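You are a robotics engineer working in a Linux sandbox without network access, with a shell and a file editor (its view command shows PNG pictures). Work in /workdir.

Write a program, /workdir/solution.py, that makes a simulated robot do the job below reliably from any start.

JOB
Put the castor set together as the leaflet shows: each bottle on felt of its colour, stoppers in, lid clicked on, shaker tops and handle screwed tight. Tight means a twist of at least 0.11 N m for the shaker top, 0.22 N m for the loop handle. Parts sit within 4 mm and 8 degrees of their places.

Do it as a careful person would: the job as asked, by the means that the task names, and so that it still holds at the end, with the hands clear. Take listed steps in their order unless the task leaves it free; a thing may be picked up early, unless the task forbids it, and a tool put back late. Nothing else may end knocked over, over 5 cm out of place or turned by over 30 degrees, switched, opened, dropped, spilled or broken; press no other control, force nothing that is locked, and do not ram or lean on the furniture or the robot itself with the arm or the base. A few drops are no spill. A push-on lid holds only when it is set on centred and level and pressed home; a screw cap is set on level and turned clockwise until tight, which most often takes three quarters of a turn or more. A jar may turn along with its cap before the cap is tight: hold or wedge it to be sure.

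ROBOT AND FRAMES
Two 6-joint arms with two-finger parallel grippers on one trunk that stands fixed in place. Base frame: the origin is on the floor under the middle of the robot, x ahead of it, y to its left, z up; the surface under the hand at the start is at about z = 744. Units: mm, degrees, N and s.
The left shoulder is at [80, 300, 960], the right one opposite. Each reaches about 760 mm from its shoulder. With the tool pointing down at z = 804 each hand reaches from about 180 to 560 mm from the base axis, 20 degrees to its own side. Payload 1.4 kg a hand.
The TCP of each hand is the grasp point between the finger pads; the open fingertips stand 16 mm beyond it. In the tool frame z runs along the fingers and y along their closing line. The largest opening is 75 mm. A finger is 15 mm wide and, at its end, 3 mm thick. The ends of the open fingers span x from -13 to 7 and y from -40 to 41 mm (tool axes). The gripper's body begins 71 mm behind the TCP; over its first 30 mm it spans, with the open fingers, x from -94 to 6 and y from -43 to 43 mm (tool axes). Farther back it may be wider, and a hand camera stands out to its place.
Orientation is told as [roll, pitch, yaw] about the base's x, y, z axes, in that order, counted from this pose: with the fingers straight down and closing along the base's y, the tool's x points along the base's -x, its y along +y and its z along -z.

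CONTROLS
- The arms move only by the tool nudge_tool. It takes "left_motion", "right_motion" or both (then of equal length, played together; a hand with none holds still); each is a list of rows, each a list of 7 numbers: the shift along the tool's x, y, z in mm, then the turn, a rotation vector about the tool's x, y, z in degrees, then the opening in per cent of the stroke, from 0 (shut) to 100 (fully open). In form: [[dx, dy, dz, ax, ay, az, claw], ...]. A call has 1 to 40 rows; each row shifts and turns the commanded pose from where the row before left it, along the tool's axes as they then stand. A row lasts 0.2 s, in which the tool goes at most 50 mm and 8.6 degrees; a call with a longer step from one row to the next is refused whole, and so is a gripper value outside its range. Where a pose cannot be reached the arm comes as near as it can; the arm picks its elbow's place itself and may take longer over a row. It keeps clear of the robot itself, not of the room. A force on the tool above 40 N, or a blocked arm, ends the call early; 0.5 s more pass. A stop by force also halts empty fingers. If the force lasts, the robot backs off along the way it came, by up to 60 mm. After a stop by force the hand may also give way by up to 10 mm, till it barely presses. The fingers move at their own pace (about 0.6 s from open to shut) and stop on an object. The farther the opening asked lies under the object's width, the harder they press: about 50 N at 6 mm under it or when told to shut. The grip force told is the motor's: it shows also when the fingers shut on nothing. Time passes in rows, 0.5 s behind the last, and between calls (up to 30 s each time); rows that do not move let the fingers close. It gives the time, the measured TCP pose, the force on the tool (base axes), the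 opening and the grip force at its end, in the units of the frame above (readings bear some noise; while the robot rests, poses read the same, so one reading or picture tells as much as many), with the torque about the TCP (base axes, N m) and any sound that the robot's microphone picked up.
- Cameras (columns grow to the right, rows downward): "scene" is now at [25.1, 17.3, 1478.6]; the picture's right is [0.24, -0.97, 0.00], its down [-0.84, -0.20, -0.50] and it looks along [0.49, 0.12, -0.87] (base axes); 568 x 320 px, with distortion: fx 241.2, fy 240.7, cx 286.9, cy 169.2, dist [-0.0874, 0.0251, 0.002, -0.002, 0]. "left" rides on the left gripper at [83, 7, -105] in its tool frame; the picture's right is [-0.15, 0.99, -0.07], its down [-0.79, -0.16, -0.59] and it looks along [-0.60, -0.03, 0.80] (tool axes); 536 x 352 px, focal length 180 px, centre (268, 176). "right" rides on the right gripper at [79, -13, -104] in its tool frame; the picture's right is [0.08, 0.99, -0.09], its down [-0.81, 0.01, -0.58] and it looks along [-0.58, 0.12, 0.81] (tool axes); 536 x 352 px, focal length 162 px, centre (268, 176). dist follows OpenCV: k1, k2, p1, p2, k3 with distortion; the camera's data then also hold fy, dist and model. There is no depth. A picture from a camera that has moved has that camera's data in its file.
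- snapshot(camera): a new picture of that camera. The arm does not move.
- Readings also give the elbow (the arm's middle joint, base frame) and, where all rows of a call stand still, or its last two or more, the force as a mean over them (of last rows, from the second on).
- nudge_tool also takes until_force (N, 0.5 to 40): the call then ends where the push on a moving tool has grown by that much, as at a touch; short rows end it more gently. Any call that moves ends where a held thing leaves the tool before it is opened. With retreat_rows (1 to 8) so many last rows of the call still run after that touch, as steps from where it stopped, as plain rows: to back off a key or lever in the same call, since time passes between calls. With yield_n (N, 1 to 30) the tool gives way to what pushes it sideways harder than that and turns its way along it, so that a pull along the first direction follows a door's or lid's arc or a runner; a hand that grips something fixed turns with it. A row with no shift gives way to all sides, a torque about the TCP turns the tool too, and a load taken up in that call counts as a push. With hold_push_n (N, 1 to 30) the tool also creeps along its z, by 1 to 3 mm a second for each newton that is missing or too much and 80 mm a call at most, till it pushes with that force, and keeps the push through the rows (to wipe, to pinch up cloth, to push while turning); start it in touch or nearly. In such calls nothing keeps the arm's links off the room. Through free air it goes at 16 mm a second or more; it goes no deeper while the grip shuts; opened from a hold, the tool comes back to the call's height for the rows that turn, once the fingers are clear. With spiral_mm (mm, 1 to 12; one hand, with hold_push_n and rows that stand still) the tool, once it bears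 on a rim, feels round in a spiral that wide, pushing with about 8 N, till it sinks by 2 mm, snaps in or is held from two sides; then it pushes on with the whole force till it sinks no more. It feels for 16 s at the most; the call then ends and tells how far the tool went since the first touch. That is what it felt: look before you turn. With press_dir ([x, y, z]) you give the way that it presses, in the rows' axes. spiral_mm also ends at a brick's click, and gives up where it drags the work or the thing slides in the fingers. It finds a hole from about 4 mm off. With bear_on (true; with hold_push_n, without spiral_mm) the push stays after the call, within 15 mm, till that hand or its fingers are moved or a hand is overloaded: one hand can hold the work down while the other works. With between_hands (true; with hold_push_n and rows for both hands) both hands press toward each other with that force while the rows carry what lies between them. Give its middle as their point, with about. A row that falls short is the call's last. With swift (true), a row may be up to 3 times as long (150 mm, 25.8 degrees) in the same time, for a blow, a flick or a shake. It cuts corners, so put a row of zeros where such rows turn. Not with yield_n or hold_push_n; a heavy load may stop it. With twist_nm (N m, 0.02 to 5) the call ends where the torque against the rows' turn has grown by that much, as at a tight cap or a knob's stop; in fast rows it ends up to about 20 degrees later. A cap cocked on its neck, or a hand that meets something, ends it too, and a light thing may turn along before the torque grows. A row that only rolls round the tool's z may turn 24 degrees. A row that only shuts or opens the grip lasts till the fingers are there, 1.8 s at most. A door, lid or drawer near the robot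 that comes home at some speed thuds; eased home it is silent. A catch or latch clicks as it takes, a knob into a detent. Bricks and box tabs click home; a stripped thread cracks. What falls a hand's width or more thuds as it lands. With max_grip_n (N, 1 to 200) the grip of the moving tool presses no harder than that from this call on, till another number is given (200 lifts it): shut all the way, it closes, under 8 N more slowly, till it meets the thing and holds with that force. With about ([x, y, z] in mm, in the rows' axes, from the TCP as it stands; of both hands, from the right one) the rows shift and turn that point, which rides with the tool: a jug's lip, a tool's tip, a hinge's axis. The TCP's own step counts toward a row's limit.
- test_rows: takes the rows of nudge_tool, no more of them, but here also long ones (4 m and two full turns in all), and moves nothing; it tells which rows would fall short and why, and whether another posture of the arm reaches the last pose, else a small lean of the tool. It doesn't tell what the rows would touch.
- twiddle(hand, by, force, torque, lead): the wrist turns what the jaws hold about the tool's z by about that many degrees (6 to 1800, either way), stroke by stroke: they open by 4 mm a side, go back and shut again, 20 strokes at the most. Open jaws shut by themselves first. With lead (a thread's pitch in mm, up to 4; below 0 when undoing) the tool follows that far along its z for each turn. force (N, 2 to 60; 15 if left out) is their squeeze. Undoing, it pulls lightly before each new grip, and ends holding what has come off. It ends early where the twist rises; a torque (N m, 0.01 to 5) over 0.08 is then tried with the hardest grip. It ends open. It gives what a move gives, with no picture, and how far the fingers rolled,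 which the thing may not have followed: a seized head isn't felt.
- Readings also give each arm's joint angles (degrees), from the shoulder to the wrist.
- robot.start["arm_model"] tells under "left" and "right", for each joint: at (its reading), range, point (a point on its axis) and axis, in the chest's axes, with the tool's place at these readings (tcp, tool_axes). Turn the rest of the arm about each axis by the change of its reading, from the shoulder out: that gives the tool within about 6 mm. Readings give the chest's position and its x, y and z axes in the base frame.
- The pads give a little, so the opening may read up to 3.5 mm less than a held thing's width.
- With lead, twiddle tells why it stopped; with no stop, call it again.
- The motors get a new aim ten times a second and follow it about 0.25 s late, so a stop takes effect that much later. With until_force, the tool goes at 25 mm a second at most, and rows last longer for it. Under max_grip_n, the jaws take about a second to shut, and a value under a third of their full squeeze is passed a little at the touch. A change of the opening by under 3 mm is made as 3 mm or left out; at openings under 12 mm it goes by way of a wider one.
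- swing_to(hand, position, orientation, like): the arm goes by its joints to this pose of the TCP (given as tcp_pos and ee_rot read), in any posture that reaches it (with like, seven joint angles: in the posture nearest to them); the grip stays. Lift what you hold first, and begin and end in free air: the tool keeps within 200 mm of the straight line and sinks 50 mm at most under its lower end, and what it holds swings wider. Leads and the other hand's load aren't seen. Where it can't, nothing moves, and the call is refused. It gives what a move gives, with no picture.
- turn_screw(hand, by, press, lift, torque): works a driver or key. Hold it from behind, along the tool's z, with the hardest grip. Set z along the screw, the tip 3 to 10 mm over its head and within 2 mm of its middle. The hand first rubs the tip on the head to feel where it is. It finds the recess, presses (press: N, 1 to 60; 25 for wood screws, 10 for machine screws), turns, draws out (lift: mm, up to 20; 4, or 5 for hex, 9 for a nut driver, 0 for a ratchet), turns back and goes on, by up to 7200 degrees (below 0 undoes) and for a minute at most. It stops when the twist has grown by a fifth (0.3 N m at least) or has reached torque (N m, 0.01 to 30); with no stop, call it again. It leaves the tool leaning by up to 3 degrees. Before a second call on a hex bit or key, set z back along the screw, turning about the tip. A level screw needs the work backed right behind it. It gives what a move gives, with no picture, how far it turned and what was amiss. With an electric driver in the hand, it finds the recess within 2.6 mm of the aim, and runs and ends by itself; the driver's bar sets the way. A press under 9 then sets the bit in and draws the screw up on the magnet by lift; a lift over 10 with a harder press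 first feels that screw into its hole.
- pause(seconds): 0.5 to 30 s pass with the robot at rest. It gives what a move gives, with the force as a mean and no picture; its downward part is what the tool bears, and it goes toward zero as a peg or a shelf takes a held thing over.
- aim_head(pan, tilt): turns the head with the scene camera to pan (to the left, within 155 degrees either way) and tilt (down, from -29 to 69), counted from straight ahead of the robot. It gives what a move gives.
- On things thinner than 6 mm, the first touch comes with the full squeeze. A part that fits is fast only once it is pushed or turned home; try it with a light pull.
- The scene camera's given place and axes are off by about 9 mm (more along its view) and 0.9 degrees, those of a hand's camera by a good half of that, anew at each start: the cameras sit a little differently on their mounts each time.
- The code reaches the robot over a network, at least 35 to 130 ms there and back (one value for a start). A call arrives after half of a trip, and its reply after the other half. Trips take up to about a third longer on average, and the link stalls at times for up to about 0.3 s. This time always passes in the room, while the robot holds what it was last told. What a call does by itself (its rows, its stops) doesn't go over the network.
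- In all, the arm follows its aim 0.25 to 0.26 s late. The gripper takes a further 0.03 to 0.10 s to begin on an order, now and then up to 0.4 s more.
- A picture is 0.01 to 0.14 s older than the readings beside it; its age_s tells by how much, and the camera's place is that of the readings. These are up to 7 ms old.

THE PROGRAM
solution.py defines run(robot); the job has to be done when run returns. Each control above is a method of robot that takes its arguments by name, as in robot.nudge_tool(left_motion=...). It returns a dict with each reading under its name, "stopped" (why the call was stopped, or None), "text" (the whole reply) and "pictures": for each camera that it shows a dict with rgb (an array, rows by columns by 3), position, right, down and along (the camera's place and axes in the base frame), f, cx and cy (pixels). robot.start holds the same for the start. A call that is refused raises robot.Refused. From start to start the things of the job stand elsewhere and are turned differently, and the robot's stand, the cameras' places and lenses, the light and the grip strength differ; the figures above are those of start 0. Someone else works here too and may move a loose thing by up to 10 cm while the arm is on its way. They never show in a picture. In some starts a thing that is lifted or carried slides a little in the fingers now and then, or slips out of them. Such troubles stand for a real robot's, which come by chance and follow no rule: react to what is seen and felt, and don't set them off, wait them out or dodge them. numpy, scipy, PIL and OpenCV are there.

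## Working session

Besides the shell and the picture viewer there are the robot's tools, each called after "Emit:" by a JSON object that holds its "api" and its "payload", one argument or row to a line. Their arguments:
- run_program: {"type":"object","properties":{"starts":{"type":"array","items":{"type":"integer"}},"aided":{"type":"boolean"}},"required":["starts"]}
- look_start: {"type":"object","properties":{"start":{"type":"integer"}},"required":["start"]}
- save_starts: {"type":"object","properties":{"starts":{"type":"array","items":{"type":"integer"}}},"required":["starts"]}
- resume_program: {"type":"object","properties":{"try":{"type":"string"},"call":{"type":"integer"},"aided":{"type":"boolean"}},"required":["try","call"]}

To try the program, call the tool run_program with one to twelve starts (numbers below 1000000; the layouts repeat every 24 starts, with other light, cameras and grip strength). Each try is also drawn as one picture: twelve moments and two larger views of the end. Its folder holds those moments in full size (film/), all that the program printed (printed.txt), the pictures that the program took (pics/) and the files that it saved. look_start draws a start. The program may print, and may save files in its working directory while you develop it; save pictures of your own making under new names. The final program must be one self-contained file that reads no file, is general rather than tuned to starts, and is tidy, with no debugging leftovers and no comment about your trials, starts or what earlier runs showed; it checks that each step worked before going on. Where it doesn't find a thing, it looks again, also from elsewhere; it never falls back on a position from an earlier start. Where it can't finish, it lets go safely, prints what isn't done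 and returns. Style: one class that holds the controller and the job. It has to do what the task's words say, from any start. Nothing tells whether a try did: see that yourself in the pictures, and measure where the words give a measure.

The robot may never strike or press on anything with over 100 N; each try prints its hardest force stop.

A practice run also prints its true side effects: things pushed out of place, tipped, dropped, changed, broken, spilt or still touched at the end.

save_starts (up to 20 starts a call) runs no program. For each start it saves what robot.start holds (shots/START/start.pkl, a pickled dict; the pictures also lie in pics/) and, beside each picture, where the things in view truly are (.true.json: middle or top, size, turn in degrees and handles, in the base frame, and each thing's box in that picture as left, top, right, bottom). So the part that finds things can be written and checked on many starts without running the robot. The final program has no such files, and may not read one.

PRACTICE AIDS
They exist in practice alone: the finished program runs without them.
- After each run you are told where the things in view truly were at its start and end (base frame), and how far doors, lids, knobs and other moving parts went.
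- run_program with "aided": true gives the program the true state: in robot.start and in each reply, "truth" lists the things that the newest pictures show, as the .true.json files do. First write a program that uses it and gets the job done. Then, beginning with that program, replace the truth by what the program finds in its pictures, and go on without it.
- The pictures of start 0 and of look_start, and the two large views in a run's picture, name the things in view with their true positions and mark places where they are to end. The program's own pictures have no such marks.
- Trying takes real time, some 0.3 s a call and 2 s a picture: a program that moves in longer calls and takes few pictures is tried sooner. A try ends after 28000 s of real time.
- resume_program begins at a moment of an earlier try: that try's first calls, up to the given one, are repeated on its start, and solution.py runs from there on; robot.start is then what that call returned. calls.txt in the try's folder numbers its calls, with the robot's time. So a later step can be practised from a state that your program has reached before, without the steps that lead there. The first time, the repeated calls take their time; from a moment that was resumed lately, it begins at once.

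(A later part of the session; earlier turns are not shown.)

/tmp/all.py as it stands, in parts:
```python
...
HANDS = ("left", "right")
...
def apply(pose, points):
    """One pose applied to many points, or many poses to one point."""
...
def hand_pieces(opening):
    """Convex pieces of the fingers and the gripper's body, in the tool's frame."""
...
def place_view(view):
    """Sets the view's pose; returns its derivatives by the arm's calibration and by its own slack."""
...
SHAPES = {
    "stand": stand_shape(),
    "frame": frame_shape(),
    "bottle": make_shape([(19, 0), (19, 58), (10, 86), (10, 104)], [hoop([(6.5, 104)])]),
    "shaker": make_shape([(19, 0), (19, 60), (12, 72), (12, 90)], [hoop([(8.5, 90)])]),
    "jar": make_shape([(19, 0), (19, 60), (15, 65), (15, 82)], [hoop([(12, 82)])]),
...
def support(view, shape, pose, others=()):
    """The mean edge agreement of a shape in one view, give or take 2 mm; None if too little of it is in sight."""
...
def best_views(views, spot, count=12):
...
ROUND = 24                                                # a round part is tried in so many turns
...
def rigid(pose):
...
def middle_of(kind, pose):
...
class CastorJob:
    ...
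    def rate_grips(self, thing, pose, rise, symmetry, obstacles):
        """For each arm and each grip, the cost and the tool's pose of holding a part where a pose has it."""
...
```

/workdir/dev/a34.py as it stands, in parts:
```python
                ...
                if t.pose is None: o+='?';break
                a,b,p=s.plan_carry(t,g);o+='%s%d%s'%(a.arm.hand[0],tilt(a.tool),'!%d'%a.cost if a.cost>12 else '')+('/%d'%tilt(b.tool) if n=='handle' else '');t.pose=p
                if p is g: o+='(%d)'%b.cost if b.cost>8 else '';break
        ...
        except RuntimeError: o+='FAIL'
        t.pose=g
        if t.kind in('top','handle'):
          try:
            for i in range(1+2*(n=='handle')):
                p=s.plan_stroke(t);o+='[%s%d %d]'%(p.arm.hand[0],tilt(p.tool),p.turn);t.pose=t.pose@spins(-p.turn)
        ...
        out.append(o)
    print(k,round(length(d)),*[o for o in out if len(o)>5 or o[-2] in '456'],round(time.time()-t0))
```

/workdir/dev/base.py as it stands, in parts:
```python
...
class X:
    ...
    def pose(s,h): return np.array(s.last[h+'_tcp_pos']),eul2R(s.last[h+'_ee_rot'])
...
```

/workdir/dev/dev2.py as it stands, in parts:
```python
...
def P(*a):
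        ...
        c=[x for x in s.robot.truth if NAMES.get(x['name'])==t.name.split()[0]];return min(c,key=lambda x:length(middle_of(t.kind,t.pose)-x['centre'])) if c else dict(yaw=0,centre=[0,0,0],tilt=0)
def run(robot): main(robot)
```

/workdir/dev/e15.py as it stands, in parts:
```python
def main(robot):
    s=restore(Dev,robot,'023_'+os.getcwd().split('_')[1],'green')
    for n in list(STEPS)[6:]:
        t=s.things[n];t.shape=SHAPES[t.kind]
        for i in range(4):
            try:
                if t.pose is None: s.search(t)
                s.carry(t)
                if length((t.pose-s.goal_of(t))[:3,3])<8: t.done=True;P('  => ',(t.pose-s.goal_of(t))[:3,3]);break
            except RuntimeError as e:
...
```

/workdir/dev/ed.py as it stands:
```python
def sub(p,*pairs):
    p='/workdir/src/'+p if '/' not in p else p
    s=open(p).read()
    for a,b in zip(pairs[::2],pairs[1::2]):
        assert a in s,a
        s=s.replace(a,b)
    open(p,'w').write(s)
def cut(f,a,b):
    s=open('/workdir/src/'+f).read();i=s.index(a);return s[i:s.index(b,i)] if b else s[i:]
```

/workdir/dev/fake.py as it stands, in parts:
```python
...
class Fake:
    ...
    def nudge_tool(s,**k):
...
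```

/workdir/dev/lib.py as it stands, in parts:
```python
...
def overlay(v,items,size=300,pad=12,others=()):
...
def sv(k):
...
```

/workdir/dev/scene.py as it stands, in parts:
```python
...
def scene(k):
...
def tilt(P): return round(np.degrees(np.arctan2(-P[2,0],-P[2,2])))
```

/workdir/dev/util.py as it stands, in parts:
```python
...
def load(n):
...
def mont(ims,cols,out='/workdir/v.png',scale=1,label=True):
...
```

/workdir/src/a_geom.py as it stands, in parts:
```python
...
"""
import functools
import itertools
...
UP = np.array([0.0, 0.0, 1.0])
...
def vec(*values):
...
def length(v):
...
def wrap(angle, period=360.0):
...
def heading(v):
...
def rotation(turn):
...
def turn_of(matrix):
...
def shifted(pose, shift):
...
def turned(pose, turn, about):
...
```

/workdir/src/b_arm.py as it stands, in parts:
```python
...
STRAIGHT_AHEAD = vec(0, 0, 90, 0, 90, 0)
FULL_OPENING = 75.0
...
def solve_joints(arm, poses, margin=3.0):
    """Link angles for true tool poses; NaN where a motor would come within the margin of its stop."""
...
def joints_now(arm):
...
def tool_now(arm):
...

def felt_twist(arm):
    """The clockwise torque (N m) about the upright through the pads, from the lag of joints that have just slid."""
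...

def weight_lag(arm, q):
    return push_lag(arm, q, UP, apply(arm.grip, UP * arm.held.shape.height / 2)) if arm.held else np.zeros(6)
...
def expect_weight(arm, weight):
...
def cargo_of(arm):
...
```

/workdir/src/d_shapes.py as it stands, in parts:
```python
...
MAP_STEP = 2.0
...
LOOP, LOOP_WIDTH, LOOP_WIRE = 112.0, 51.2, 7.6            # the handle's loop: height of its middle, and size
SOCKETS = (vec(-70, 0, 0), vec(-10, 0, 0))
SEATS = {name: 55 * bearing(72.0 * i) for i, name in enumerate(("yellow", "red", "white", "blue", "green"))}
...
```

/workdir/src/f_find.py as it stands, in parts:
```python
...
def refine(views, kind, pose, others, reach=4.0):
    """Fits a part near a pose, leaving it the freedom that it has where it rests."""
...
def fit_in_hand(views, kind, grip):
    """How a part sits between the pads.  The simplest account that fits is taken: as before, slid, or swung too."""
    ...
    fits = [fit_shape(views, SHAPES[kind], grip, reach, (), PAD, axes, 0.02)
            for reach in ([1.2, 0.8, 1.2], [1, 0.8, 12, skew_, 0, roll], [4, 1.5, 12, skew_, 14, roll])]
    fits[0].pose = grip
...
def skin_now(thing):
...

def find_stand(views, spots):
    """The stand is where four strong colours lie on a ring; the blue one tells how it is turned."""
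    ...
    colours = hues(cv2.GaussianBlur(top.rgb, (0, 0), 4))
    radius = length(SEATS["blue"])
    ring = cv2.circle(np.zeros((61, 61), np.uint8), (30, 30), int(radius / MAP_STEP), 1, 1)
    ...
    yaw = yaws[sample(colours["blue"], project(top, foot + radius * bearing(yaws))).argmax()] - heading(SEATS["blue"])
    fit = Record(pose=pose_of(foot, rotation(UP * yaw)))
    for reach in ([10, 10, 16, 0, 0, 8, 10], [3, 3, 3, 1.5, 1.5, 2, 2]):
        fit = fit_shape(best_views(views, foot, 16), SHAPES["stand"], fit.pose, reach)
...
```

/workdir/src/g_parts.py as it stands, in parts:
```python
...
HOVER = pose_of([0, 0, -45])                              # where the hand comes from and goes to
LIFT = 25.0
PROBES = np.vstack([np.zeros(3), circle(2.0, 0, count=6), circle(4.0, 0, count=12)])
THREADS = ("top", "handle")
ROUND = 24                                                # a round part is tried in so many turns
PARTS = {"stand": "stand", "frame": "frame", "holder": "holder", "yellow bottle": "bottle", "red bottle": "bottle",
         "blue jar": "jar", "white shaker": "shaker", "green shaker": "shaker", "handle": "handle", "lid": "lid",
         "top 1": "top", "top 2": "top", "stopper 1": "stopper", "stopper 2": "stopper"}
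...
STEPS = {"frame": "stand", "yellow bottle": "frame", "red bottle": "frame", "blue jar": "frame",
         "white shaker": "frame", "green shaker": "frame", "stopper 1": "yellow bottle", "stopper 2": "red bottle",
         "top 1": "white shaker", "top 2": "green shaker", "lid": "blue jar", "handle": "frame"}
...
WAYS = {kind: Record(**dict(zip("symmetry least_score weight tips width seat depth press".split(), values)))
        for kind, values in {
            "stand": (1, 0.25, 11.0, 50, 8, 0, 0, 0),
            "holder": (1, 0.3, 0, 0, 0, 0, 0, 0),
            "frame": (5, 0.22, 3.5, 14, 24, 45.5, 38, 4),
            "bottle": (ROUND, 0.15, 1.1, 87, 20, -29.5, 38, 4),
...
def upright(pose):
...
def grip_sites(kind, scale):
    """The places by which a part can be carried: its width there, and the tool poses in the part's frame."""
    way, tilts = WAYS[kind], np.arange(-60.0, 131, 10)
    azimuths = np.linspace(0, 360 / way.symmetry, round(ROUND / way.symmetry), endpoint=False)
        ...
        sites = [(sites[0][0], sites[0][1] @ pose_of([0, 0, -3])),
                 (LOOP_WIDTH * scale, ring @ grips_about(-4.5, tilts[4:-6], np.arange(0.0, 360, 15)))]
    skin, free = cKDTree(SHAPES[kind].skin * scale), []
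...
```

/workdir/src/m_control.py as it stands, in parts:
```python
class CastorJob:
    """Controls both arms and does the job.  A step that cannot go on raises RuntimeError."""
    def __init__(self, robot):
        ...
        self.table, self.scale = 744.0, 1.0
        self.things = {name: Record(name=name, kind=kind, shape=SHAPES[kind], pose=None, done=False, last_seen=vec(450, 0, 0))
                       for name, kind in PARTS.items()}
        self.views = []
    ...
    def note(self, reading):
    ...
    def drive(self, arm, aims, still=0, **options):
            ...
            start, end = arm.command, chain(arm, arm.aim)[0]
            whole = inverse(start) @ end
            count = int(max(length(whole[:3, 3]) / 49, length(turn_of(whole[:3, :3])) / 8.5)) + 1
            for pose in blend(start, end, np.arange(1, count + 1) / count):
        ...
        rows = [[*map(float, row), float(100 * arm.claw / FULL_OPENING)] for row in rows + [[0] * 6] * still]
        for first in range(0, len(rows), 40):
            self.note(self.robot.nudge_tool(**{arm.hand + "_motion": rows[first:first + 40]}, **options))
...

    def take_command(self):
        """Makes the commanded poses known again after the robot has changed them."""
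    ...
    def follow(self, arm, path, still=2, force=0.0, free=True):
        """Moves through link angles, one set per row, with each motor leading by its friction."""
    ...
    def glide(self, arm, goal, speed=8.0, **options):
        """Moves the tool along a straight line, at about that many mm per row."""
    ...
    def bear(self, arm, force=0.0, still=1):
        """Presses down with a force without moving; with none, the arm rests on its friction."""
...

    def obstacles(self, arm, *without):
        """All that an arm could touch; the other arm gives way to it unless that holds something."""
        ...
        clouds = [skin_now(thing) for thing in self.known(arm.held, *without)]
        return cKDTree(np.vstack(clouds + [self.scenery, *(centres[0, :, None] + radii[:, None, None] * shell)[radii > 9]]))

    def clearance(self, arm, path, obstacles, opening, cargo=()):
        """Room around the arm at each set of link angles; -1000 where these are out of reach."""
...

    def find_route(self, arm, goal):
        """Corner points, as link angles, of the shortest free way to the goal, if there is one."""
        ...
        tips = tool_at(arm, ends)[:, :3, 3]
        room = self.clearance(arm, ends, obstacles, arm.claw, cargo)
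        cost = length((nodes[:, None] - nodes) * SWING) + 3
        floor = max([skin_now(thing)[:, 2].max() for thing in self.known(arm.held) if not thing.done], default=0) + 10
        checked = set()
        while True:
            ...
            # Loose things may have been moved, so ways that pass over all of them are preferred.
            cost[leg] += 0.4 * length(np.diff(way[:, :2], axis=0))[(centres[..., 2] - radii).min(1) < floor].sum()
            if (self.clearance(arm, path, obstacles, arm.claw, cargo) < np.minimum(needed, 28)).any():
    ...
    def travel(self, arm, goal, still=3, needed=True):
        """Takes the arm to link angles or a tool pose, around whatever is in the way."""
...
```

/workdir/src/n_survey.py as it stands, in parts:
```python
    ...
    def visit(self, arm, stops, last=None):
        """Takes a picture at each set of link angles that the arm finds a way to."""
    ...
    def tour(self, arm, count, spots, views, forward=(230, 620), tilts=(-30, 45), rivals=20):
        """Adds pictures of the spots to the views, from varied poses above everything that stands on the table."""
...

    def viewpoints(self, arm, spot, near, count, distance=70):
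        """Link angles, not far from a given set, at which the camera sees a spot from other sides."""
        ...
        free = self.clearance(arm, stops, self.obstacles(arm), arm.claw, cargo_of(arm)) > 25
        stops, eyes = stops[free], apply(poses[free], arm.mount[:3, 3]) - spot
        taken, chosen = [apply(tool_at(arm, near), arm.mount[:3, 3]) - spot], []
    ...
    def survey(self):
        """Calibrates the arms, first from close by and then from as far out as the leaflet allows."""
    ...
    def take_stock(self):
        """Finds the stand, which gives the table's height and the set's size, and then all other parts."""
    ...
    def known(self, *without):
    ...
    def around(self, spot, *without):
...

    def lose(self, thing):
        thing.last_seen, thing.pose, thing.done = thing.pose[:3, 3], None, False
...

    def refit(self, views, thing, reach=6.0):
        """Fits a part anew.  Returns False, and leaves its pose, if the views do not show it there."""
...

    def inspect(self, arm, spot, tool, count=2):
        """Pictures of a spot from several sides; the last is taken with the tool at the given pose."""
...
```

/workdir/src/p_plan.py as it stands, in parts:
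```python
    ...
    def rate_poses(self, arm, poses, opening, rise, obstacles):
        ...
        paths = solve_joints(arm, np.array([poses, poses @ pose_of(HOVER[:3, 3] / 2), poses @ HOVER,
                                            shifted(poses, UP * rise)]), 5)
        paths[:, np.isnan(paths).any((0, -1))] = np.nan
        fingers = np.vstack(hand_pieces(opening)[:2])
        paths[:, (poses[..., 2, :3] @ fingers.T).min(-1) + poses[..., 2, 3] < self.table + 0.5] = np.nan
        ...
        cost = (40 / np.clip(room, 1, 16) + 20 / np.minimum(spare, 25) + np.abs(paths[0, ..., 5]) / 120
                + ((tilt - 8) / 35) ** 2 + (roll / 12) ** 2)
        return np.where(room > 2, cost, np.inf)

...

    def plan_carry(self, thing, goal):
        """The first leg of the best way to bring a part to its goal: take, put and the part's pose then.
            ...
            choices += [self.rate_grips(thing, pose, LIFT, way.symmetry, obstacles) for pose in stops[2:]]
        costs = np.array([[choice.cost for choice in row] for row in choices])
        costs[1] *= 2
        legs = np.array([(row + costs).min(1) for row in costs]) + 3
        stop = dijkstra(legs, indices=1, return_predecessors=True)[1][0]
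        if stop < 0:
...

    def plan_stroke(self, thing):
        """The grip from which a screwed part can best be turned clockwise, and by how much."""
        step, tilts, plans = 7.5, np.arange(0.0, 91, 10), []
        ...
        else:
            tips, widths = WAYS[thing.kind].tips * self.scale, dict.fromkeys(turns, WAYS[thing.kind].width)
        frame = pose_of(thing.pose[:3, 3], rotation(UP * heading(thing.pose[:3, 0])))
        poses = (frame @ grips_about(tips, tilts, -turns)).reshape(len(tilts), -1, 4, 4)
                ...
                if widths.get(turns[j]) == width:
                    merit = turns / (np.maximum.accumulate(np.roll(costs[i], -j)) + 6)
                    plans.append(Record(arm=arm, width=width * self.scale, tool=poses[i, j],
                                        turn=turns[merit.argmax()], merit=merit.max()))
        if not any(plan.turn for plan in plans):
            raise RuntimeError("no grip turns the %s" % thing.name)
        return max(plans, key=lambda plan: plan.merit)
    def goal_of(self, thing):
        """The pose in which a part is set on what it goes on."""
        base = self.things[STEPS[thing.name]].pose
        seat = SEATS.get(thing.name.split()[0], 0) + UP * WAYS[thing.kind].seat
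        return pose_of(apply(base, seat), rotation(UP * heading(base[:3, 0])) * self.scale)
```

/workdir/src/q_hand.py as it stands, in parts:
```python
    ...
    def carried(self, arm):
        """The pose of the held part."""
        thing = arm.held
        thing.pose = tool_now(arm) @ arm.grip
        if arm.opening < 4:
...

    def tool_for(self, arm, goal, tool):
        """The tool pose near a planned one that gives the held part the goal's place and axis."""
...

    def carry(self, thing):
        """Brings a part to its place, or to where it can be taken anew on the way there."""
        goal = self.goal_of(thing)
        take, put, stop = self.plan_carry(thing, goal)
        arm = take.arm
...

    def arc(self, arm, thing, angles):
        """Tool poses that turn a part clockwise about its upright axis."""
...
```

```bash
cd /workdir/dev; cat e11.py | cut -c1-260 | head -20; cut -c1-250 ../runs/018_start0/printed.txt | tail -22
```

```text
class Dev(CastorJob):
    def look(s,arm=None,tag=''):
        v=super().look(arm);v.tag=tag;v.poses={k:t.pose.copy() for k,t in s.things.items()};v.truth=s.robot.truth;LOG.append(v);return v
    def tr(s,t):
        c=[x for x in s.robot.truth if NAMES.get(x['name'])==t.name.rstrip('2')]
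        if not c: return ''
        m=apply(t.pose,[0,0,t.shape.height/2]);x=min(c,key=lambda x:length(m-x['centre']));return f"est-true {m-x['centre']} tilt {x['tilt']} yaw {x['yaw']} {x['foot_top_z']}"
    def pick(s,a,t,P):
        w=GRIPS[t.kind][1]*s.scale;a.claw=w+18;s.park(s.arms[OTHER[a.hand]]);yaw=3*(t.kind in('frame','stand'))
        s.travel(a,shifted(P,UP*45));vs=[s.look(a,'hover '+t.name)]
        c=[x for x in s.robot.truth if NAMES.get(x['name'])==t.name.rstrip('2')];x=min(c,key=lambda x:length(t.pose[:2,3]-x['centre'][:2]));d=np.r_[x['centre'][:2]-t.pose[:2,3],0]
        if length(d)>7: print(' MOVED',d);t.pose=shifted(t.pose,d);P=shifted(P,d);s.travel(a,shifted(P,UP*45));vs=[s.look(a,'hover '+t.name)]
        f=fit_shape(vs,t.shape,t.pose,[8,8,0,0,0,yaw]);t.pose=f.pose;P=shifted(P,f.step[:3]);0 and print(' hover fit',f.step,round(f.score,2),s.tr(t))
        s.glide(a,P);n=s.robot.n;e0=s.settle(a,P,tries=0);e=s.settle(a,P,within=1.5);0 and print(' at',e0,e,s.robot.n-n)
        vs=[s.look(a,'at '+t.name)];f=fit_shape(vs,t.shape,t.pose,[3,3,0,0,0,yaw]);t.pose=f.pose;print(' at fit',f.step,round(f.score,2))
        s.bear(a,still=0);T0=tool_now(a);s.set_claw(a,0);T=tool_now(a);print(' width',a.opening,w,'moved',T[:3,3]-T0[:3,3])
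        assert abs(a.opening-w)<5
        g=inverse(T)@t.pose;c=apply(g,[0,0,GRIPS[t.kind][0]+8]);ax=unit(g[:3,2]);0 and print(' off',c,ax)
        a.grip=shifted(turned(g,turn_between(ax,unit(ax*[1,0,1])),c),[0,-c[1],0]);a.held=t
        expect_weight(a,dict(frame=3,bottle=1.3,shaker=1.2,jar=1.2,stand=7).get(t.kind,.3))
5 165 8 F [ 4.1 -1.2 -6.5] tz -0.23 off [ 0.1 -1.3 -0. ] z 861.5 33.2 [(-177.0, 0, 847.0), (-72.0, 0, 761.0)] lag6 -2.47
5 180 8 F [ 4.8 -2.6 -6.5] tz -0.21 off [ 0.4 -0.1 -0.4] z 861.2 33.2 [(168.0, 0, 847.0), (-87.0, 0, 761.0)] lag6 -2.25
5 195 12 F [  5.4  -0.4 -11. ] tz -0.21 off [-0.3 -0.4 -0. ] z 861.3 33.2 [(153.0, 0, 847.0), (-99.0, 0, 761.0)] lag6 -2.89
 back [ 0.6  0.5  0.5 -0.2 -0.4  0.3] [(153.0, 0, 847.0), (-99.0, 0, 761.0)]
6 15 12 F [ -4.2   3.2 -10.3] tz -0.21 off [ 0.3 -1.9  0.7] z 861.4 32.5 [(139.0, 0, 847.0), (-113.0, 0, 761.0)] lag6 -2.36
6 30 12 F [-4.2  3.2 -9.9] tz -0.23 off [-0.1 -2.2  0. ] z 861.5 32.5 [(124.0, 0, 847.0), (-120.0, 0, 761.0)] lag6 -2.84
6 45 16 F [ -3.6   2.9 -14.2] tz -0.28 off [ 1.4 -1.4  0.1] z 861.6 32.5 [(109.0, 0, 847.0), (-135.0, 0, 761.0)] lag6 -2.78
6 60 16 F [ -2.8   1.3 -10.6] tz -0.22 off [ 0.8 -1.6  0.1] z 861.7 32.5 [(94.0, 0, 847.0), (-150.0, 0, 761.0)] lag6 -2.84
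6 75 16 F [ -3.9   2.1 -12.3] tz -0.25 off [ 1.9 -2.3  0.1] z 861.7 32.5 [(79.0, 0, 847.0), (-165.0, 0, 761.0)] lag6 -2.63
6 90 20 F [ -4.3   1.  -16.6] tz -0.34 off [ 1.1 -2.2 -0.3] z 861.3 32.5 [(65.0, 0, 847.0), (-180.0, 0, 761.0)] lag6 -3.08
6 105 20 F [  2.5  -0.5 -19.1] tz -0.41 off [ 3.5 -3.   1.8] z 863.1 32.5 [(50.0, 0, 847.0), (166.0, 0, 761.0)] lag6 -3.62
6 120 20 F [  3.1  -0.1 -19. ] tz -0.32 off [ 2.8 -2.6  0.2] z 863.2 32.5 [(35.0, 0, 847.0), (150.0, 0, 761.0)] lag6 -2.97
6 135 24 F [  2.    1.1 -22.6] tz -0.40 off [ 2.5 -2.8 -0.8] z 862.3 32.5 [(20.0, 0, 847.0), (136.0, 0, 761.0)] lag6 -3.45
6 150 24 F [  2.    0.5 -23.1] tz -0.39 off [ 2.4 -2.6 -0. ] z 862.3 32.5 [(5.0, 0, 847.0), (121.0, 0, 761.0)] lag6 -3.65
6 165 24 F [  2.1   0.6 -22.4] tz -0.45 off [ 2.8 -1.9  0.3] z 862.5 32.5 [(-10.0, 0, 847.0), (105.0, 0, 761.0)] lag6 -3.32
6 180 28 F [  3.1   1.1 -25.7] tz -0.43 off [-0.7 -0.5 -5.3] z 857.2 32.5 [(-25.0, 0, 847.0), (90.0, 0, 761.0)] lag6 -3.38
6 195 28 F [  3.6  -1.  -27. ] tz -0.43 off [-1.6 -0.5 -0.1] z 857.1 32.5 [(-40.0, 0, 847.0), (76.0, 0, 761.0)] lag6 -3.76
 back [ 0.1  0.3 -0.4 -0.   0.   0.4] [(-41.0, 0, 847.0), (75.0, 0, 761.0)]
7 15 28 F [ -3.    2.1 -23.2] tz -0.34 off [ 0.1 -0.4 -2.6] z 854.8 32.5 [(-45.0, 0, 847.0), (71.0, 0, 761.0)] lag6 -3.55
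7 30 28 F [ -1.9   0.7 -23.7] tz -0.38 off [ 0.3 -0.5  0.5] z 855.2 32.5 [(-59.0, 0, 847.0), (57.0, 0, 761.0)] lag6 -3.81
CHECKPOINT end call 403 t 705.4
[{'name': 'glass stopper', 'centre': [642.0, -122.0, 767.0], 'size': [24.0, 23.0, 47.0], 'yaw': 47.0, 'tilt': 0, 'foot_top_z': [744.0, 791.0]}, {'name': 'glass stopper', 'centre': [503.0, -217.0, 767.0], 'size': [24.0, 23.0, 47.0], 'yaw': -47.0, 'til
```

```bash
cd /workdir/dev; export OPENBLAS_NUM_THREADS=1
cat > t.py <<'E'
from ed import *
sub('b_arm.py',cut('b_arm.py','def felt_twist','def weight_lag'),'')
sub('g_parts.py','THREADS = ("top", "handle")\n','''# pitch and travel of a thread; rows: how many rows of a stroke lie between two readings of the twist (N m, with the
# arm's friction); snug: the reading that shows the thread's end; tight: the one that is asked for, so many times.
THREADS = {"top": Record(pitch=1.7, travel=5.3, rows=6, press=15, snug=0.18, tight=0.25, times=4),
           "handle": Record(pitch=1.3, travel=6.3, rows=3, press=2, snug=0.24, tight=0.5, times=1)}
STROKE_STEP = 3.75
''')
sub('f_find.py','[1, 0.8, 12, skew_, 0, roll], [4, 1.5, 12, skew_, 14, roll]','[1, 0.8, 14, skew_, 0, roll], [4, 1.5, 14, skew_, 14, roll]',
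'def find_stand(views, spots):','def find_stand(views, spots, scale=None):','radius = length(SEATS["blue"])','radius = length(SEATS["blue"]) * (scale or 1)',
'rotation(UP * yaw)))\n    for reach in ([10, 10, 16, 0, 0, 8, 10], [3, 3, 3, 1.5, 1.5, 2, 2]):','rotation(UP * yaw) * (scale or 1)))\n    for reach in [[12, 12, 3, 0, 0, 10]] if scale else [[10, 10, 16, 0, 0, 8, 10], [3, 3, 3, 1.5, 1.5, 2, 2]]:')
sub('m_control.py','''pose=None, done=False, last_seen=vec(450, 0, 0))
                       for name, kind in PARTS.items()}''','''pose=None, last_pose=None,
                                    fast=False, done=False, tries=0) for name, kind in PARTS.items()}''',
cut('m_control.py','        for first in range(0, len(rows), 40):','    def take_command'),'''        whole = True
        while rows and whole:
            self.note(self.robot.nudge_tool(**{arm.hand + "_motion": rows[:40]}, **options))
            rows = rows[40:]
            if self.reading["stopped"] or any(word in self.reading["text"] for word in ("out of reach", "would meet")):
                self.take_command()
                whole = False
        if arm.held and arm.opening < 4:
            self.carried(arm)
            thing, arm.held = arm.held, None
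            expect_weight(arm, 0)
            self.lose(thing, "has slipped out of the fingers")
        return whole

''','''            whole = inverse(start) @ end
            count = int(max(length(whole[:3, 3]) / 49, length(turn_of(whole[:3, :3])) / 8.5)) + 1''','''            step = inverse(start) @ end
            count = int(max(length(step[:3, 3]) / 49, length(turn_of(step[:3, :3])) / 8.5)) + 1''',
'''        floor = max([skin_now(thing)[:, 2].max() for thing in self.known(arm.held) if not thing.done], default=0) + 10
        checked = set()''','''        floor, risk, checked = self.floor(arm), 0.4 if len(self.known()) == len(PARTS) else 2, set()''','cost[leg] += 0.4 * length','cost[leg] += risk * length',
'    def find_route(','''    def floor(self, arm):
        """The height above which an arm meets no loose part, wherever that has got to."""
        return 10 + max(self.table + thing.shape.height * self.scale if thing.pose is None else skin_now(thing)[:, 2].max()
                        for thing in self.things.values() if not thing.done and thing is not arm.held)

    def find_route(''')
sub('n_survey.py','count, distance=70):','count, distance=70, floor=0.0):','''        stops, eyes = stops[free]''','''        free &= (poses[:, 2] @ np.c_[[0, 0, 16, 1], arm.mount[:, 3], [-94, 0, -70, 1]]).min(1) > floor + 20
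        stops, eyes = stops[free]''',
cut('n_survey.py','    def lose(','    def refit('),'''    def lose(self, thing, how="is not where it was"):
        thing.last_pose, thing.pose, thing.done = thing.pose, None, False
        raise RuntimeError("the %s %s" % (thing.name, how))

    def views_about(self, spot):
        """Pictures of a part of the table, from above all that may stand there."""
        arm = min(self.arms.values(), key=lambda arm: (not arm.held, length(arm.points[0] - spot)))
        spot = vec(*spot[:2], self.table + 40)
        near = np.r_[heading(spot - arm.points[0]) * np.sign(arm.axes[0, 2]), STRAIGHT_AHEAD[1:] + [20, 0, 60, 0, 0]]
        return self.visit(arm, self.viewpoints(arm, spot, near, 5, 130, self.floor(arm)))

    def search(self, thing):
        """Looks for a part that is not where it was: first close by, then all over the table."""
        spots, stand = self.table_spots(3), self.things["stand"]
        spot = (stand.pose if thing.last_pose is None else thing.last_pose)[:3, 3]
        views = self.views_about(spot)
        for attempt in range(3):
            for arm in self.arms.values() if attempt or not views else ():
                self.tour(arm, 8, self.table_spots(30), views)
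            self.recall(views, thing)
            area = spots if attempt else spots[length(spots[:, :2] - spot[:2]) < 130 + thing.shape.height / 2]
            for lying in (False, True):
                if thing.pose is None:
                    thing.fast = False
                    self.detect(views, area, lying)
            if thing.pose is not None:
                return
        raise RuntimeError("the %s cannot be found" % thing.name)

    def recall(self, views, thing):
        """Tries the places that are known for a lost part: where it was, and its seat, wherever the stand now is."""
        stand = self.things["stand"]
        if thing is stand:
            stand.pose = stand.last_pose
        before = stand.pose
        if not self.refit(views, stand, lately=False):
            fit = find_stand(views, self.table_spots(MAP_STEP), self.scale)
            if fit.score > WAYS["stand"].least_score:
                for part in [stand] + [part for part in self.known() if part.done]:
                    part.pose = fit.pose @ inverse(before) @ part.pose
            elif thing is stand:
                stand.pose = None
        if thing.name in STEPS:
            for thing.pose in (thing.last_pose, self.goal_of(thing), None):
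                if thing.pose is not None and self.refit(views, thing, 8, False):
                    break

''',cut('n_survey.py','    def refit(','    def inspect('),'''    def refit(self, views, thing, reach=6.0, lately=True):
        """Fits a part anew.  Returns False, and leaves its pose, unless the views, and the last of them, show it there."""
        others, least = self.around(thing.pose[:3, 3], thing), WAYS[thing.kind].least_score * (0.7 if lately else 0.9)
        fit = refine(views, thing.kind, thing.pose, others, reach + 2)
        fit.latest = support(views[-1], thing.shape, fit.pose, others) if lately else None
        there = min(fit.score, fit.latest or 1) > least and length((fit.pose - thing.pose)[:2, 3]) < reach
        if there:
            thing.pose = fit.pose
        return there

''')
sub('p_plan.py','''"""The grip from which a screwed part can best be turned clockwise, and by how much."""''','''"""The best grip on a part that has been set on, and how far it can be turned clockwise from there."""''',
'''        else:
            tips, widths = WAYS[thing.kind].tips * self.scale, dict.fromkeys(turns, WAYS[thing.kind].width)''','''        elif thing.kind == "lid":                         # by the knob, so that the fingertips bear on the dome
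            tips, widths = KNOB * self.scale, dict.fromkeys(turns, KNOB_WIDTH)
        else:
            tips, widths = WAYS[thing.kind].tips * self.scale, dict.fromkeys(turns, WAYS[thing.kind].width)''',
'merit = turns / (np','merit = (turns if thing.kind in THREADS else 1) / (np','if not any(plan.turn for plan in plans):\n            raise RuntimeError("no grip turns','if not any(plan.merit for plan in plans):\n            raise RuntimeError("no grip fastens')
sub('d_shapes.py','SOCKETS =',"KNOB, KNOB_WIDTH = 21.5, 13.0                             # the lid's knob\nSOCKETS =")
sub('q_hand.py',cut('q_hand.py','        thing = arm.held\n        thing.pose = tool_now','    def tool_for'),'''        arm.held.pose = tool_now(arm) @ arm.grip
        return arm.held.pose

    def check_grip(self, arm, views):
        arm.grip = fit_in_hand(views, arm.held.kind, arm.grip).pose
        if abs(arm.opening - arm.width) > 6:
            raise RuntimeError("the %s has shifted in the fingers" % arm.held.name)

''',cut('q_hand.py','    def arc(',None),'')
open('/workdir/src/r_fasten.py','w').write('''    # ------------------------------------------------------------ fastening

    def arc(self, arm, thing, turn):
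        """Tool poses, one per row, that turn a part clockwise about its upright axis."""
        return turned(tool_now(arm), np.multiply.outer(np.arange(0, turn + 1, STROKE_STEP), -UP), thing.pose[:3, 3])

    def start_thread(self, arm, thing):
        """Turns a part that has just been set on as far as the grip allows.  Returns whether it can be let go."""
        self.carried(arm)
        poses = self.arc(arm, thing, 200)
        costs = self.rate_poses(arm, poses, arm.opening + 13, 0, self.obstacles(arm))
        path = solve_joints(arm, poses[:max(np.cumprod(costs < max(15, costs[0] + 2)).sum(), 1)], -3)
        self.follow(arm, path, 1, 6, False)
        if thing.kind != "handle":
            return True
        tool = tool_now(arm)                              # the handle would topple unless a light pull shows it fast
        self.glide(arm, shifted(tool, UP * 12), 4, free=False)
        fast = tool_now(arm)[2, 3] < tool[2, 3] + 5
        if fast:
            self.glide(arm, tool, 4, free=False)
        else:
            self.follow(arm, path[::-1] + joints_now(arm) - path[-1])
        return fast

    def regrip(self, thing):
        plan = self.plan_stroke(thing)
        plan.arm.claw = min(plan.width + 15, FULL_OPENING)
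        self.travel(plan.arm, plan.tool @ HOVER)
        self.grasp(plan.arm, thing, plan.tool, plan.width)
        return plan

    def stroke(self, arm, thing, turn, press):
        """Turns a gripped part clockwise while pressing it down; returns the twists that were read on the way."""
        thread, poses, twists = THREADS[thing.kind], self.arc(arm, thing, turn), [0.0]
        path = [q for q in solve_joints(arm, poses[1:], -3) if not np.isnan(q[0])]
        self.bear(arm, press)
        while path and sum(twist > thread.tight for twist in twists) < thread.times:
            rows = thread.rows if twists[-1] < thread.snug else thread.rows // 2
            if not self.follow(arm, path[:rows], 1, press, False):
                break
            path = path[rows:]
            twists.append(self.reading[arm.hand + "_wrist_torque"][2])
        turn = wrap(heading(poses[0, :3, 1]) - heading(tool_now(arm)[:3, 1]) - turn / 2) + turn / 2
        thing.pose = turned(thing.pose, -UP * turn, thing.pose[:3, 3])
        thing.pose[2, 3] = max(thing.pose[2, 3] - thread.pitch * self.scale * turn / 360,
                               self.goal_of(thing)[2, 3] - thread.travel * self.scale)
        return np.array(twists)

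    def screw(self, thing):
        """Turns a part stroke by stroke until it is tight.  Pressing on a top keeps its shaker from turning along."""
        thread, press = THREADS[thing.kind], THREADS[thing.kind].press
        for _ in range(int(8 * thread.travel / thread.pitch)):
            plan = self.regrip(thing)
            twists = self.stroke(plan.arm, thing, plan.turn, press)
            self.release(plan.arm)
            if np.count_nonzero(twists > thread.tight) >= thread.times:
                return
            if np.median(twists) > thread.snug:
                press = min(press + 3, 1.4 * thread.press)
        raise RuntimeError("the %s does not get tight" % thing.name)

    def is_home(self, thing):
        if thing.kind == "lid":
            return "heard: snap" in self.sounds
        return thing.pose[2, 3] < self.goal_of(thing)[2, 3] + 2.5

    def push_home(self, thing):
        for force in (28, 34):
            if not self.is_home(thing):
                arm = self.regrip(thing).arm
                self.press(arm, shifted(tool_now(arm), UP * (self.goal_of(thing) - thing.pose)[2, 3]), force)
                self.release(arm)
                self.review(arm, thing)
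        if not self.is_home(thing):
            raise RuntimeError("the %s does not go home" % thing.name)

''')
open('/workdir/src/s_job.py','w').write('''    # ------------------------------------------------------------ the job

    def in_place(self, thing):
        off = (thing.pose - self.goal_of(thing))[:3, 3]
        return upright(thing.pose) and length(off[:2]) < 6 and -12 < off[2] < (10 if thing.kind == "stopper" else 5)

    def advance(self, thing):
        """Takes a step on from whatever state its part is in."""
        for name in ("stand", *STEPS):
            part = self.things[name]
            if part.pose is None and (part is thing or part.last_pose is not None):
                self.search(part)
        for arm in self.arms.values():
            if arm.held:
                self.put_away(arm)
        if not self.in_place(thing):
            self.carry(thing)
        if self.in_place(thing):
            if thing.kind in THREADS and not thing.fast:
                self.screw(thing)
            elif thing.kind in ("stopper", "lid") and not thing.fast:
                self.push_home(thing)
            thing.fast = thing.done = True

    def get_clear(self, arm):
        """Takes a hand out from between the things after a mishap."""
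        tool = tool_now(arm)
        if self.clearance(arm, joints_now(arm)[None], self.obstacles(arm), arm.opening, cargo_of(arm))[0] < 10:
            with contextlib.suppress(RuntimeError):
                if arm.held:
                    self.glide(arm, shifted(tool, UP * LIFT), 5)
                else:
                    self.release(arm)

    def assemble(self):
        """Does the steps that are still open in the leaflet's order, each in several tries if need be."""
        while self.undone():
            thing = self.undone()[0]
            thing.tries += 1
            if thing.tries > TRIES:
                raise RuntimeError("the %s could not be put in its place" % thing.name)
            try:
                self.advance(thing)
            except (RuntimeError, self.robot.Refused) as mishap:
                print("Trying again: %s." % mishap)
                for arm in self.arms.values():
                    self.get_clear(arm)

    def undone(self):
        return [self.things[name] for name in STEPS if not self.things[name].done]

    def check_set(self):
        """Looks the whole set over; a part that is not seen in its place is open again."""
        views = self.views_about(self.things["stand"].pose[:3, 3])
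        self.refit(views, self.things["stand"], lately=False)
        for thing in map(self.things.get, STEPS):
            self.refit(views, thing, lately=False)
            thing.done = self.in_place(thing)

    def withdraw(self):
        """Sets down whatever is still held and takes both arms away from the table."""
        for arm, action in itertools.product(self.arms.values(), (self.put_away, self.park)):
            with contextlib.suppress(RuntimeError, self.robot.Refused):
                if arm.held or action == self.park:
                    action(arm)

    def run(self):
        try:
            self.survey()
            self.take_stock()
            self.assemble()
            self.check_set()
            self.assemble()
        except (RuntimeError, self.robot.Refused) as failure:
            print("Giving up: %s." % failure)
        self.withdraw()
        names = [thing.name for thing in self.undone()]
        print("Not done: %s." % ", ".join(names) if names else "The castor set is assembled.")

''')
open('/workdir/src/z_run.py','w').write('''
def run(robot):
    CastorJob(robot).run()
''')
sub('a_geom.py','import functools','import contextlib\nimport functools')
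sub('g_parts.py','STROKE_STEP = 3.75\n','STROKE_STEP = 3.75\nTRIES = 9\n')
E
python3 t.py; cd ..; ./mk.sh; cd dev; for k in "1 9" "3 20"; do python3 a34.py 0 $k & done; wait
```

```text
1920 solution.py
1 599 f:r40 y:l50 r:l50 b:l40 g:r50 s:l50 s:r40 t:l30[r50 127] t:r40[r60 75] l:l40 h:FAIL[r70 67][r60 82][r60 90] 25
9 517 r:l40 w:l40 s:FAIL s:r50!14 t:l20[l30 150] t:l20[l40 135] h:r-32/60[r70 67][r60 82][r60 90] 37
3 468 y:l40 t:l10[l10 210] t:l30[l10 210] h:FAIL[l40 120][l40 90][l40 90] 28
20 456 f:r40 y:l50 r:l40 w:l40 s:r50 t:l30[r10 202] t:FAIL[r10 210] h:r49/-50[r40 90][r40 90][r40 90] 35
```

```bash
cd /workdir/dev; export OPENBLAS_NUM_THREADS=1; cat >> scene.py <<'E'
def upto(k,name):
    s=scene(k)
    for n in STEPS:
        if n==name: return s
        s.things[n].pose=s.goal_of(s.things[n]);s.things[n].done=True
        if 'top' in n: s.things[n].pose[2,3]-=5.3*s.scale
def plan(s,mark=None):
    im=np.full((380,560,3),255,np.uint8)
    def dots(P,c):
        u=np.c_[(620-P[:,1])/2,(820-P[:,0])/2].astype(int);u=u[(u>=0).all(1)&(u<[560,380]).all(1)];im[u[:,1],u[:,0]]=c
    dots(s.scenery,(150,150,150))
    for t in s.known(): dots(skin_now(t),(255,0,0) if t.name==mark else (0,0,255) if t.shape.height>60 else (0,140,0))
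    return im
E
cat > t.py <<'E'
from scene import *
ims=[]
for k,n in((1,'handle'),(3,'handle'),(9,'stopper 1'),(20,'top 2')):
    s=upto(k,n);t=s.things[n];w=WAYS[t.kind];ob={h:s.obstacles(a,t) for h,a in s.arms.items()};ims.append(plan(s,n))
    for P,r,sy in((t.pose,LIFT,w.symmetry),(s.goal_of(t),w.depth+LIFT,ROUND)):
        c=sorted([x for x in s.rate_grips(t,P,r,sy,ob) if x.cost<np.inf],key=lambda x:x.cost);print(k,n,len(c),[(x.arm.hand[0],tilt(x.tool),int(x.width),int(x.cost)) for x in c[:6]],P[2,3]-s.table)
mont(ims,2)
E
python3 t.py
```

```text
1 handle 0 [] 13.248034290613305
1 handle 260 [('r', 40, 23, 4), ('r', 40, 23, 4), ('r', 40, 23, 4), ('r', 40, 23, 4), ('r', 40, 23, 4), ('l', 40, 23, 4)] 85.01333333333332
3 handle 0 [] 13.83749888114096
3 handle 326 [('l', 30, 23, 3), ('l', 30, 23, 3), ('l', 30, 23, 3), ('l', 30, 23, 3), ('l', 30, 23, 3), ('l', 40, 23, 4)] 85.8988888888889
9 stopper 1 0 [] 0.0
9 stopper 1 16 [('r', 40, 22, 4), ('l', 40, 22, 4), ('l', 30, 22, 4), ('r', 50, 22, 5), ('l', 50, 22, 5), ('r', 60, 22, 6)] 107.33333333333326
20 top 2 0 [] 0.0
20 top 2 20 [('r', 10, 30, 4), ('r', 20, 30, 4), ('r', 30, 30, 4), ('r', 0, 30, 5), ('r', 40, 30, 5), ('r', -10, 30, 5)] 100.17444444444436
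```

View /workdir/v.png

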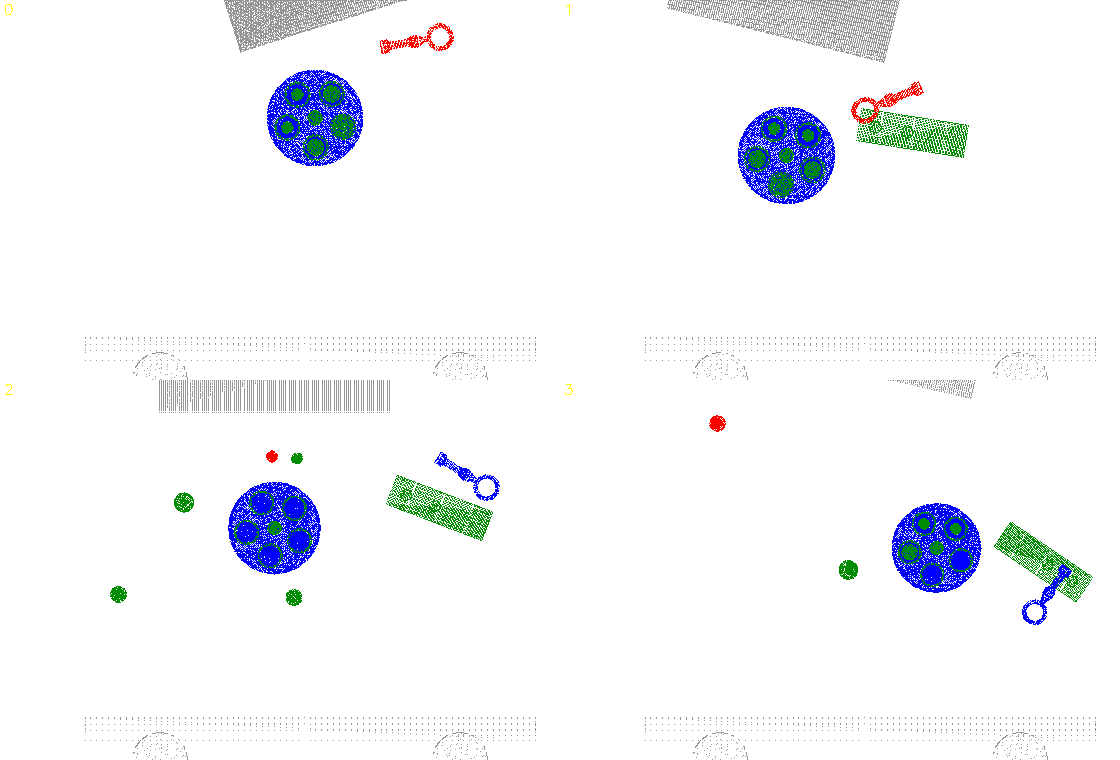

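```bash
cd /workdir/dev; export OPENBLAS_NUM_THREADS=1; cat > t.py <<'E'
from lib import *
ims=[]
for k in (3,2,5,14):
    s=sv(k);d=pickle.load(open(f'/workdir/dev/sv/d{k}.pkl','rb'));t=d['things']['handle']
    for h in HANDS: s.arms[h].cal=d['arms'][h].cal
    V=[v for v in s.views if v.arm]
    for v in V: place_view(v)
    print(k,np.degrees(np.arcsin(rigid(t.pose)[2,:3])),[apply(t.pose,UP*z)[2]-d['table'] for z in(6,63,112)])
    for v in best_views(V,middle_of('handle',t.pose),8)[::4]: ims.append(overlay(v,[(SHAPES['handle'],t.pose)],330,15))
mont(ims,4)
E
python3 t.py
```

```text
3 [22.3  67.69 -0.65] [np.float64(13.643677990289802), np.float64(12.951831088477661), np.float64(12.35708550621814)]
2 [ 4.36 79.8  -9.21] [np.float64(23.09259643375958), np.float64(14.172856999609053), np.float64(6.50501081937432)]
5 [-22.7   67.3    0.07] [np.float64(12.910360721387065), np.float64(12.979917490227763), np.float64(13.039711905546937)]
14 [20.7  69.29  0.73] [np.float64(13.434265448865858), np.float64(14.17332757960412), np.float64(14.808661691993166)]
```

View /workdir/v.png

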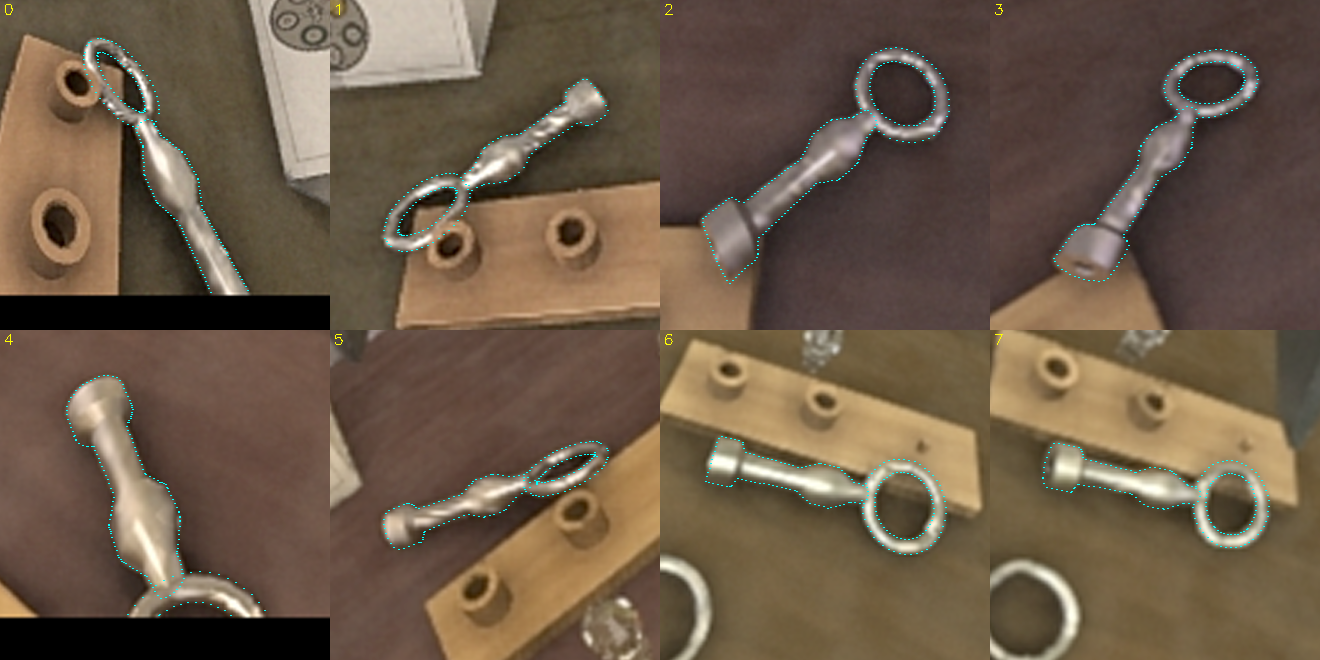

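```bash
cd /workdir/dev; export OPENBLAS_NUM_THREADS=1; cat > t.py <<'E'
from ed import *
sub('g_parts.py','way, tilts = WAYS[kind], np.arange(-60.0, 131, 10)','way, tilts = WAYS[kind], np.r_[-60:131:10, 35, 45, 55, 125].astype(float)','tilts[4:-6]','tilts[abs(tilts - 20) < 45]')
sub('p_plan.py',cut('p_plan.py','        fingers = np.vstack','        room = self.clearance'),'''        graze = self.table + 0.5 - poses[..., 2, 3] - (poses[..., 2, :3] @ np.vstack(hand_pieces(opening)[:2]).T).min(-1)
        paths[:, graze > 3] = np.nan
''','UP * rise)]), 5)','UP * rise)]), 3)','+ (roll / 12) ** 2)','+ (roll / 12) ** 2 + 8 * np.maximum(graze, 0))','np.where(room > 2, cost','np.where(room > 1, cost',
cut('p_plan.py','    def plan_carry','        costs = np.array([[choice'),'''    def plan_carry(self, thing, goal, early=False):
        """The first leg of the best way to bring a part to its goal: take, put and the part's pose then.

        Where no grip serves both ends well, the part is set down on the way and taken anew.
        An early leg is made while the stand is empty, and ends where the filled stand will not be in the way.
        """
        way, stops = WAYS[thing.kind], [thing.pose, goal]
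        now, obstacles = ({hand: self.obstacles(arm, thing, more=more) for hand, arm in self.arms.items()}
                          for more in ([], self.filling() if early else []))
        choices = [self.rate_grips(thing, thing.pose, LIFT, way.symmetry, now),
                   self.rate_grips(thing, goal, way.depth + LIFT, ROUND if thing.kind == "handle" else way.symmetry,
                                   obstacles if thing.kind == "handle" else now)]
        if early or min(take.cost + 2 * put.cost for take, put in zip(*choices)) > 2 * min(put.cost for put in choices[1]) + 12:
            stops += self.resting_poses(thing)
            choices += [self.rate_grips(thing, pose, LIFT, way.symmetry, obstacles) for pose in stops[2:]]
''','''        stop = dijkstra(legs''','''        if early:
            legs[0, 1] = legs[1, 0] = np.inf
        stop = dijkstra(legs''','''    def plan_stroke(''','''    def filling(self):
        """The surfaces of the five bottles once they are in the stand."""
        return [apply(self.goal_of(self.things[name]), SHAPES["bottle"].skin) for name in STEPS if name.split()[0] in SEATS]

    def will_be_hidden(self, thing):
        """Whether a part will be much harder to take when the stand is filled."""
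        now, later = (min(choice.cost for choice in self.rate_grips(
            thing, thing.pose, LIFT, WAYS[thing.kind].symmetry,
            {hand: self.obstacles(arm, *self.known(self.things["holder"]), more=more) for hand, arm in self.arms.items()}))
            for more in ([], self.filling()))
        return later > now + 8

    def plan_stroke(''','''        base = self.things[STEPS[thing.name]].pose
''','''        base = self.things[STEPS[thing.name]]
        base = base.pose if base.done or base.name not in STEPS else self.goal_of(base)
''')
sub('m_control.py','def obstacles(self, arm, *without):','def obstacles(self, arm, *without, more=()):','clouds + [self.scenery,','clouds + [*more, self.scenery,')
sub('q_hand.py','def carry(self, thing):','def carry(self, thing, early=False):','self.plan_carry(thing, goal)','self.plan_carry(thing, goal, early)')
sub('s_job.py','''        if not self.in_place(thing):
            self.carry''','''        for part in self.known() if thing.kind == "frame" and thing.tries < 4 else ():
            if part.kind in ("stopper", "top", "lid", "handle") and self.will_be_hidden(part):
                self.carry(part, early=True)
        if not self.in_place(thing):
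            self.carry''')
sub('/workdir/dev/a34.py',"    for n in STEPS:\n","""    for n in list(STEPS)[6:]:
        t=s.things[n]
        if t.pose is not None and s.will_be_hidden(t):
            try: a,b,t.pose=s.plan_carry(t,s.goal_of(t),True);out.append('EARLY %s %d %d'%(n,a.cost,b.cost))
            except RuntimeError: out.append('EARLY FAIL '+n)
    for n in STEPS:
""","        t.pose=g\n","        t.pose=g;t.done=True\n","if n=='handle' else '');t.pose=p","if n=='handle' else '')+('o' if a.width>45 else '');t.pose=p","range(1+2*(n=='handle'))","range(1+(n=='handle'))","if len(o)>5 or o[-2] in '456'","if o[0]=='h' or any(c in o for c in'!F>(E') or o[0]=='t' and o[o.index('[')+2]>'3'")
E
python3 t.py; for k in "1 9 0 2 4 5 6 7 8 10 11 12" "3 20 13 14 15 16 17 18 19 21 22 23"; do python3 a34.py 0 $k & done; wait
```

```text
3 468 h:l31!16/51o>l-37/55[l40 120][l40 90] 39
20 456 h:r49/-50[r40 90][r40 90] 55
13 463 h:r25/33o>r-32/60[l40 142][r50 97] 63
14 365 h:r-5/-21o>r-32/60[l20 142][l10 210] 43
15 527 t:l20[l40 142] h:r-20/70o[l40 97][r60 112] 38
16 381 h:l47/-45o[l30 112][l30 90] 53
17 465 h:r-14/90o(8)[l40 135][r50 97] 48
18 492 h:r47/-45o(8)[r40 75][r40 90] 40
19 485 h:r47/-45o(8)[r50 67][r50 90] 41
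21 417 h:r-37/55[r30 82][r30 90] 40
22 437 h:l49!15/-50[l30 120][l40 97] 39
23 346 h:r-36/60[l20 90][l20 90] 26
Still running in the background as job /tmp/bash_jobs.1000/e69fdf71c6d4 (pid 6058).
```

```bash
sleep 60; cat /tmp/bash_jobs.1000/e69fdf71c6d4/stdout | tail -12
```

```text
1 599 t:l30[r50 127] t:r45[r60 75] h:FAIL[r70 67][r60 82] 30
9 517 EARLY stopper 2 5 4 t:l20[l40 135] h:r-32/60[r70 67][r60 82] 45
0 443 h:l-32!16/60[r70 75][l40 75] 42
2 432 h:r1/8>l-32/60[r60 67][r60 90] 55
4 492 h:r10/18>r-37/55[r50 60][r50 90] 77
5 572 t:l40[l50 75] h:r10/31o>r-37/55[r70 67][r70 90] 49
6 524 h:r-8/80[l40 112][r70 120] 47
7 443 h:l28/28o>r-32/60[r70 75][r70 90] 55
8 496 h:r47/-45o[r50 75][r40 82] 56
10 348 h:r-22/70o[l0 202][l0 180] 55
11 446 h:r-22/70o[r40 90][r40 90] 58
12 495 t:l20[l40 135] h:r18/19o>r-32/60[r50 75][r50 90] 58
```

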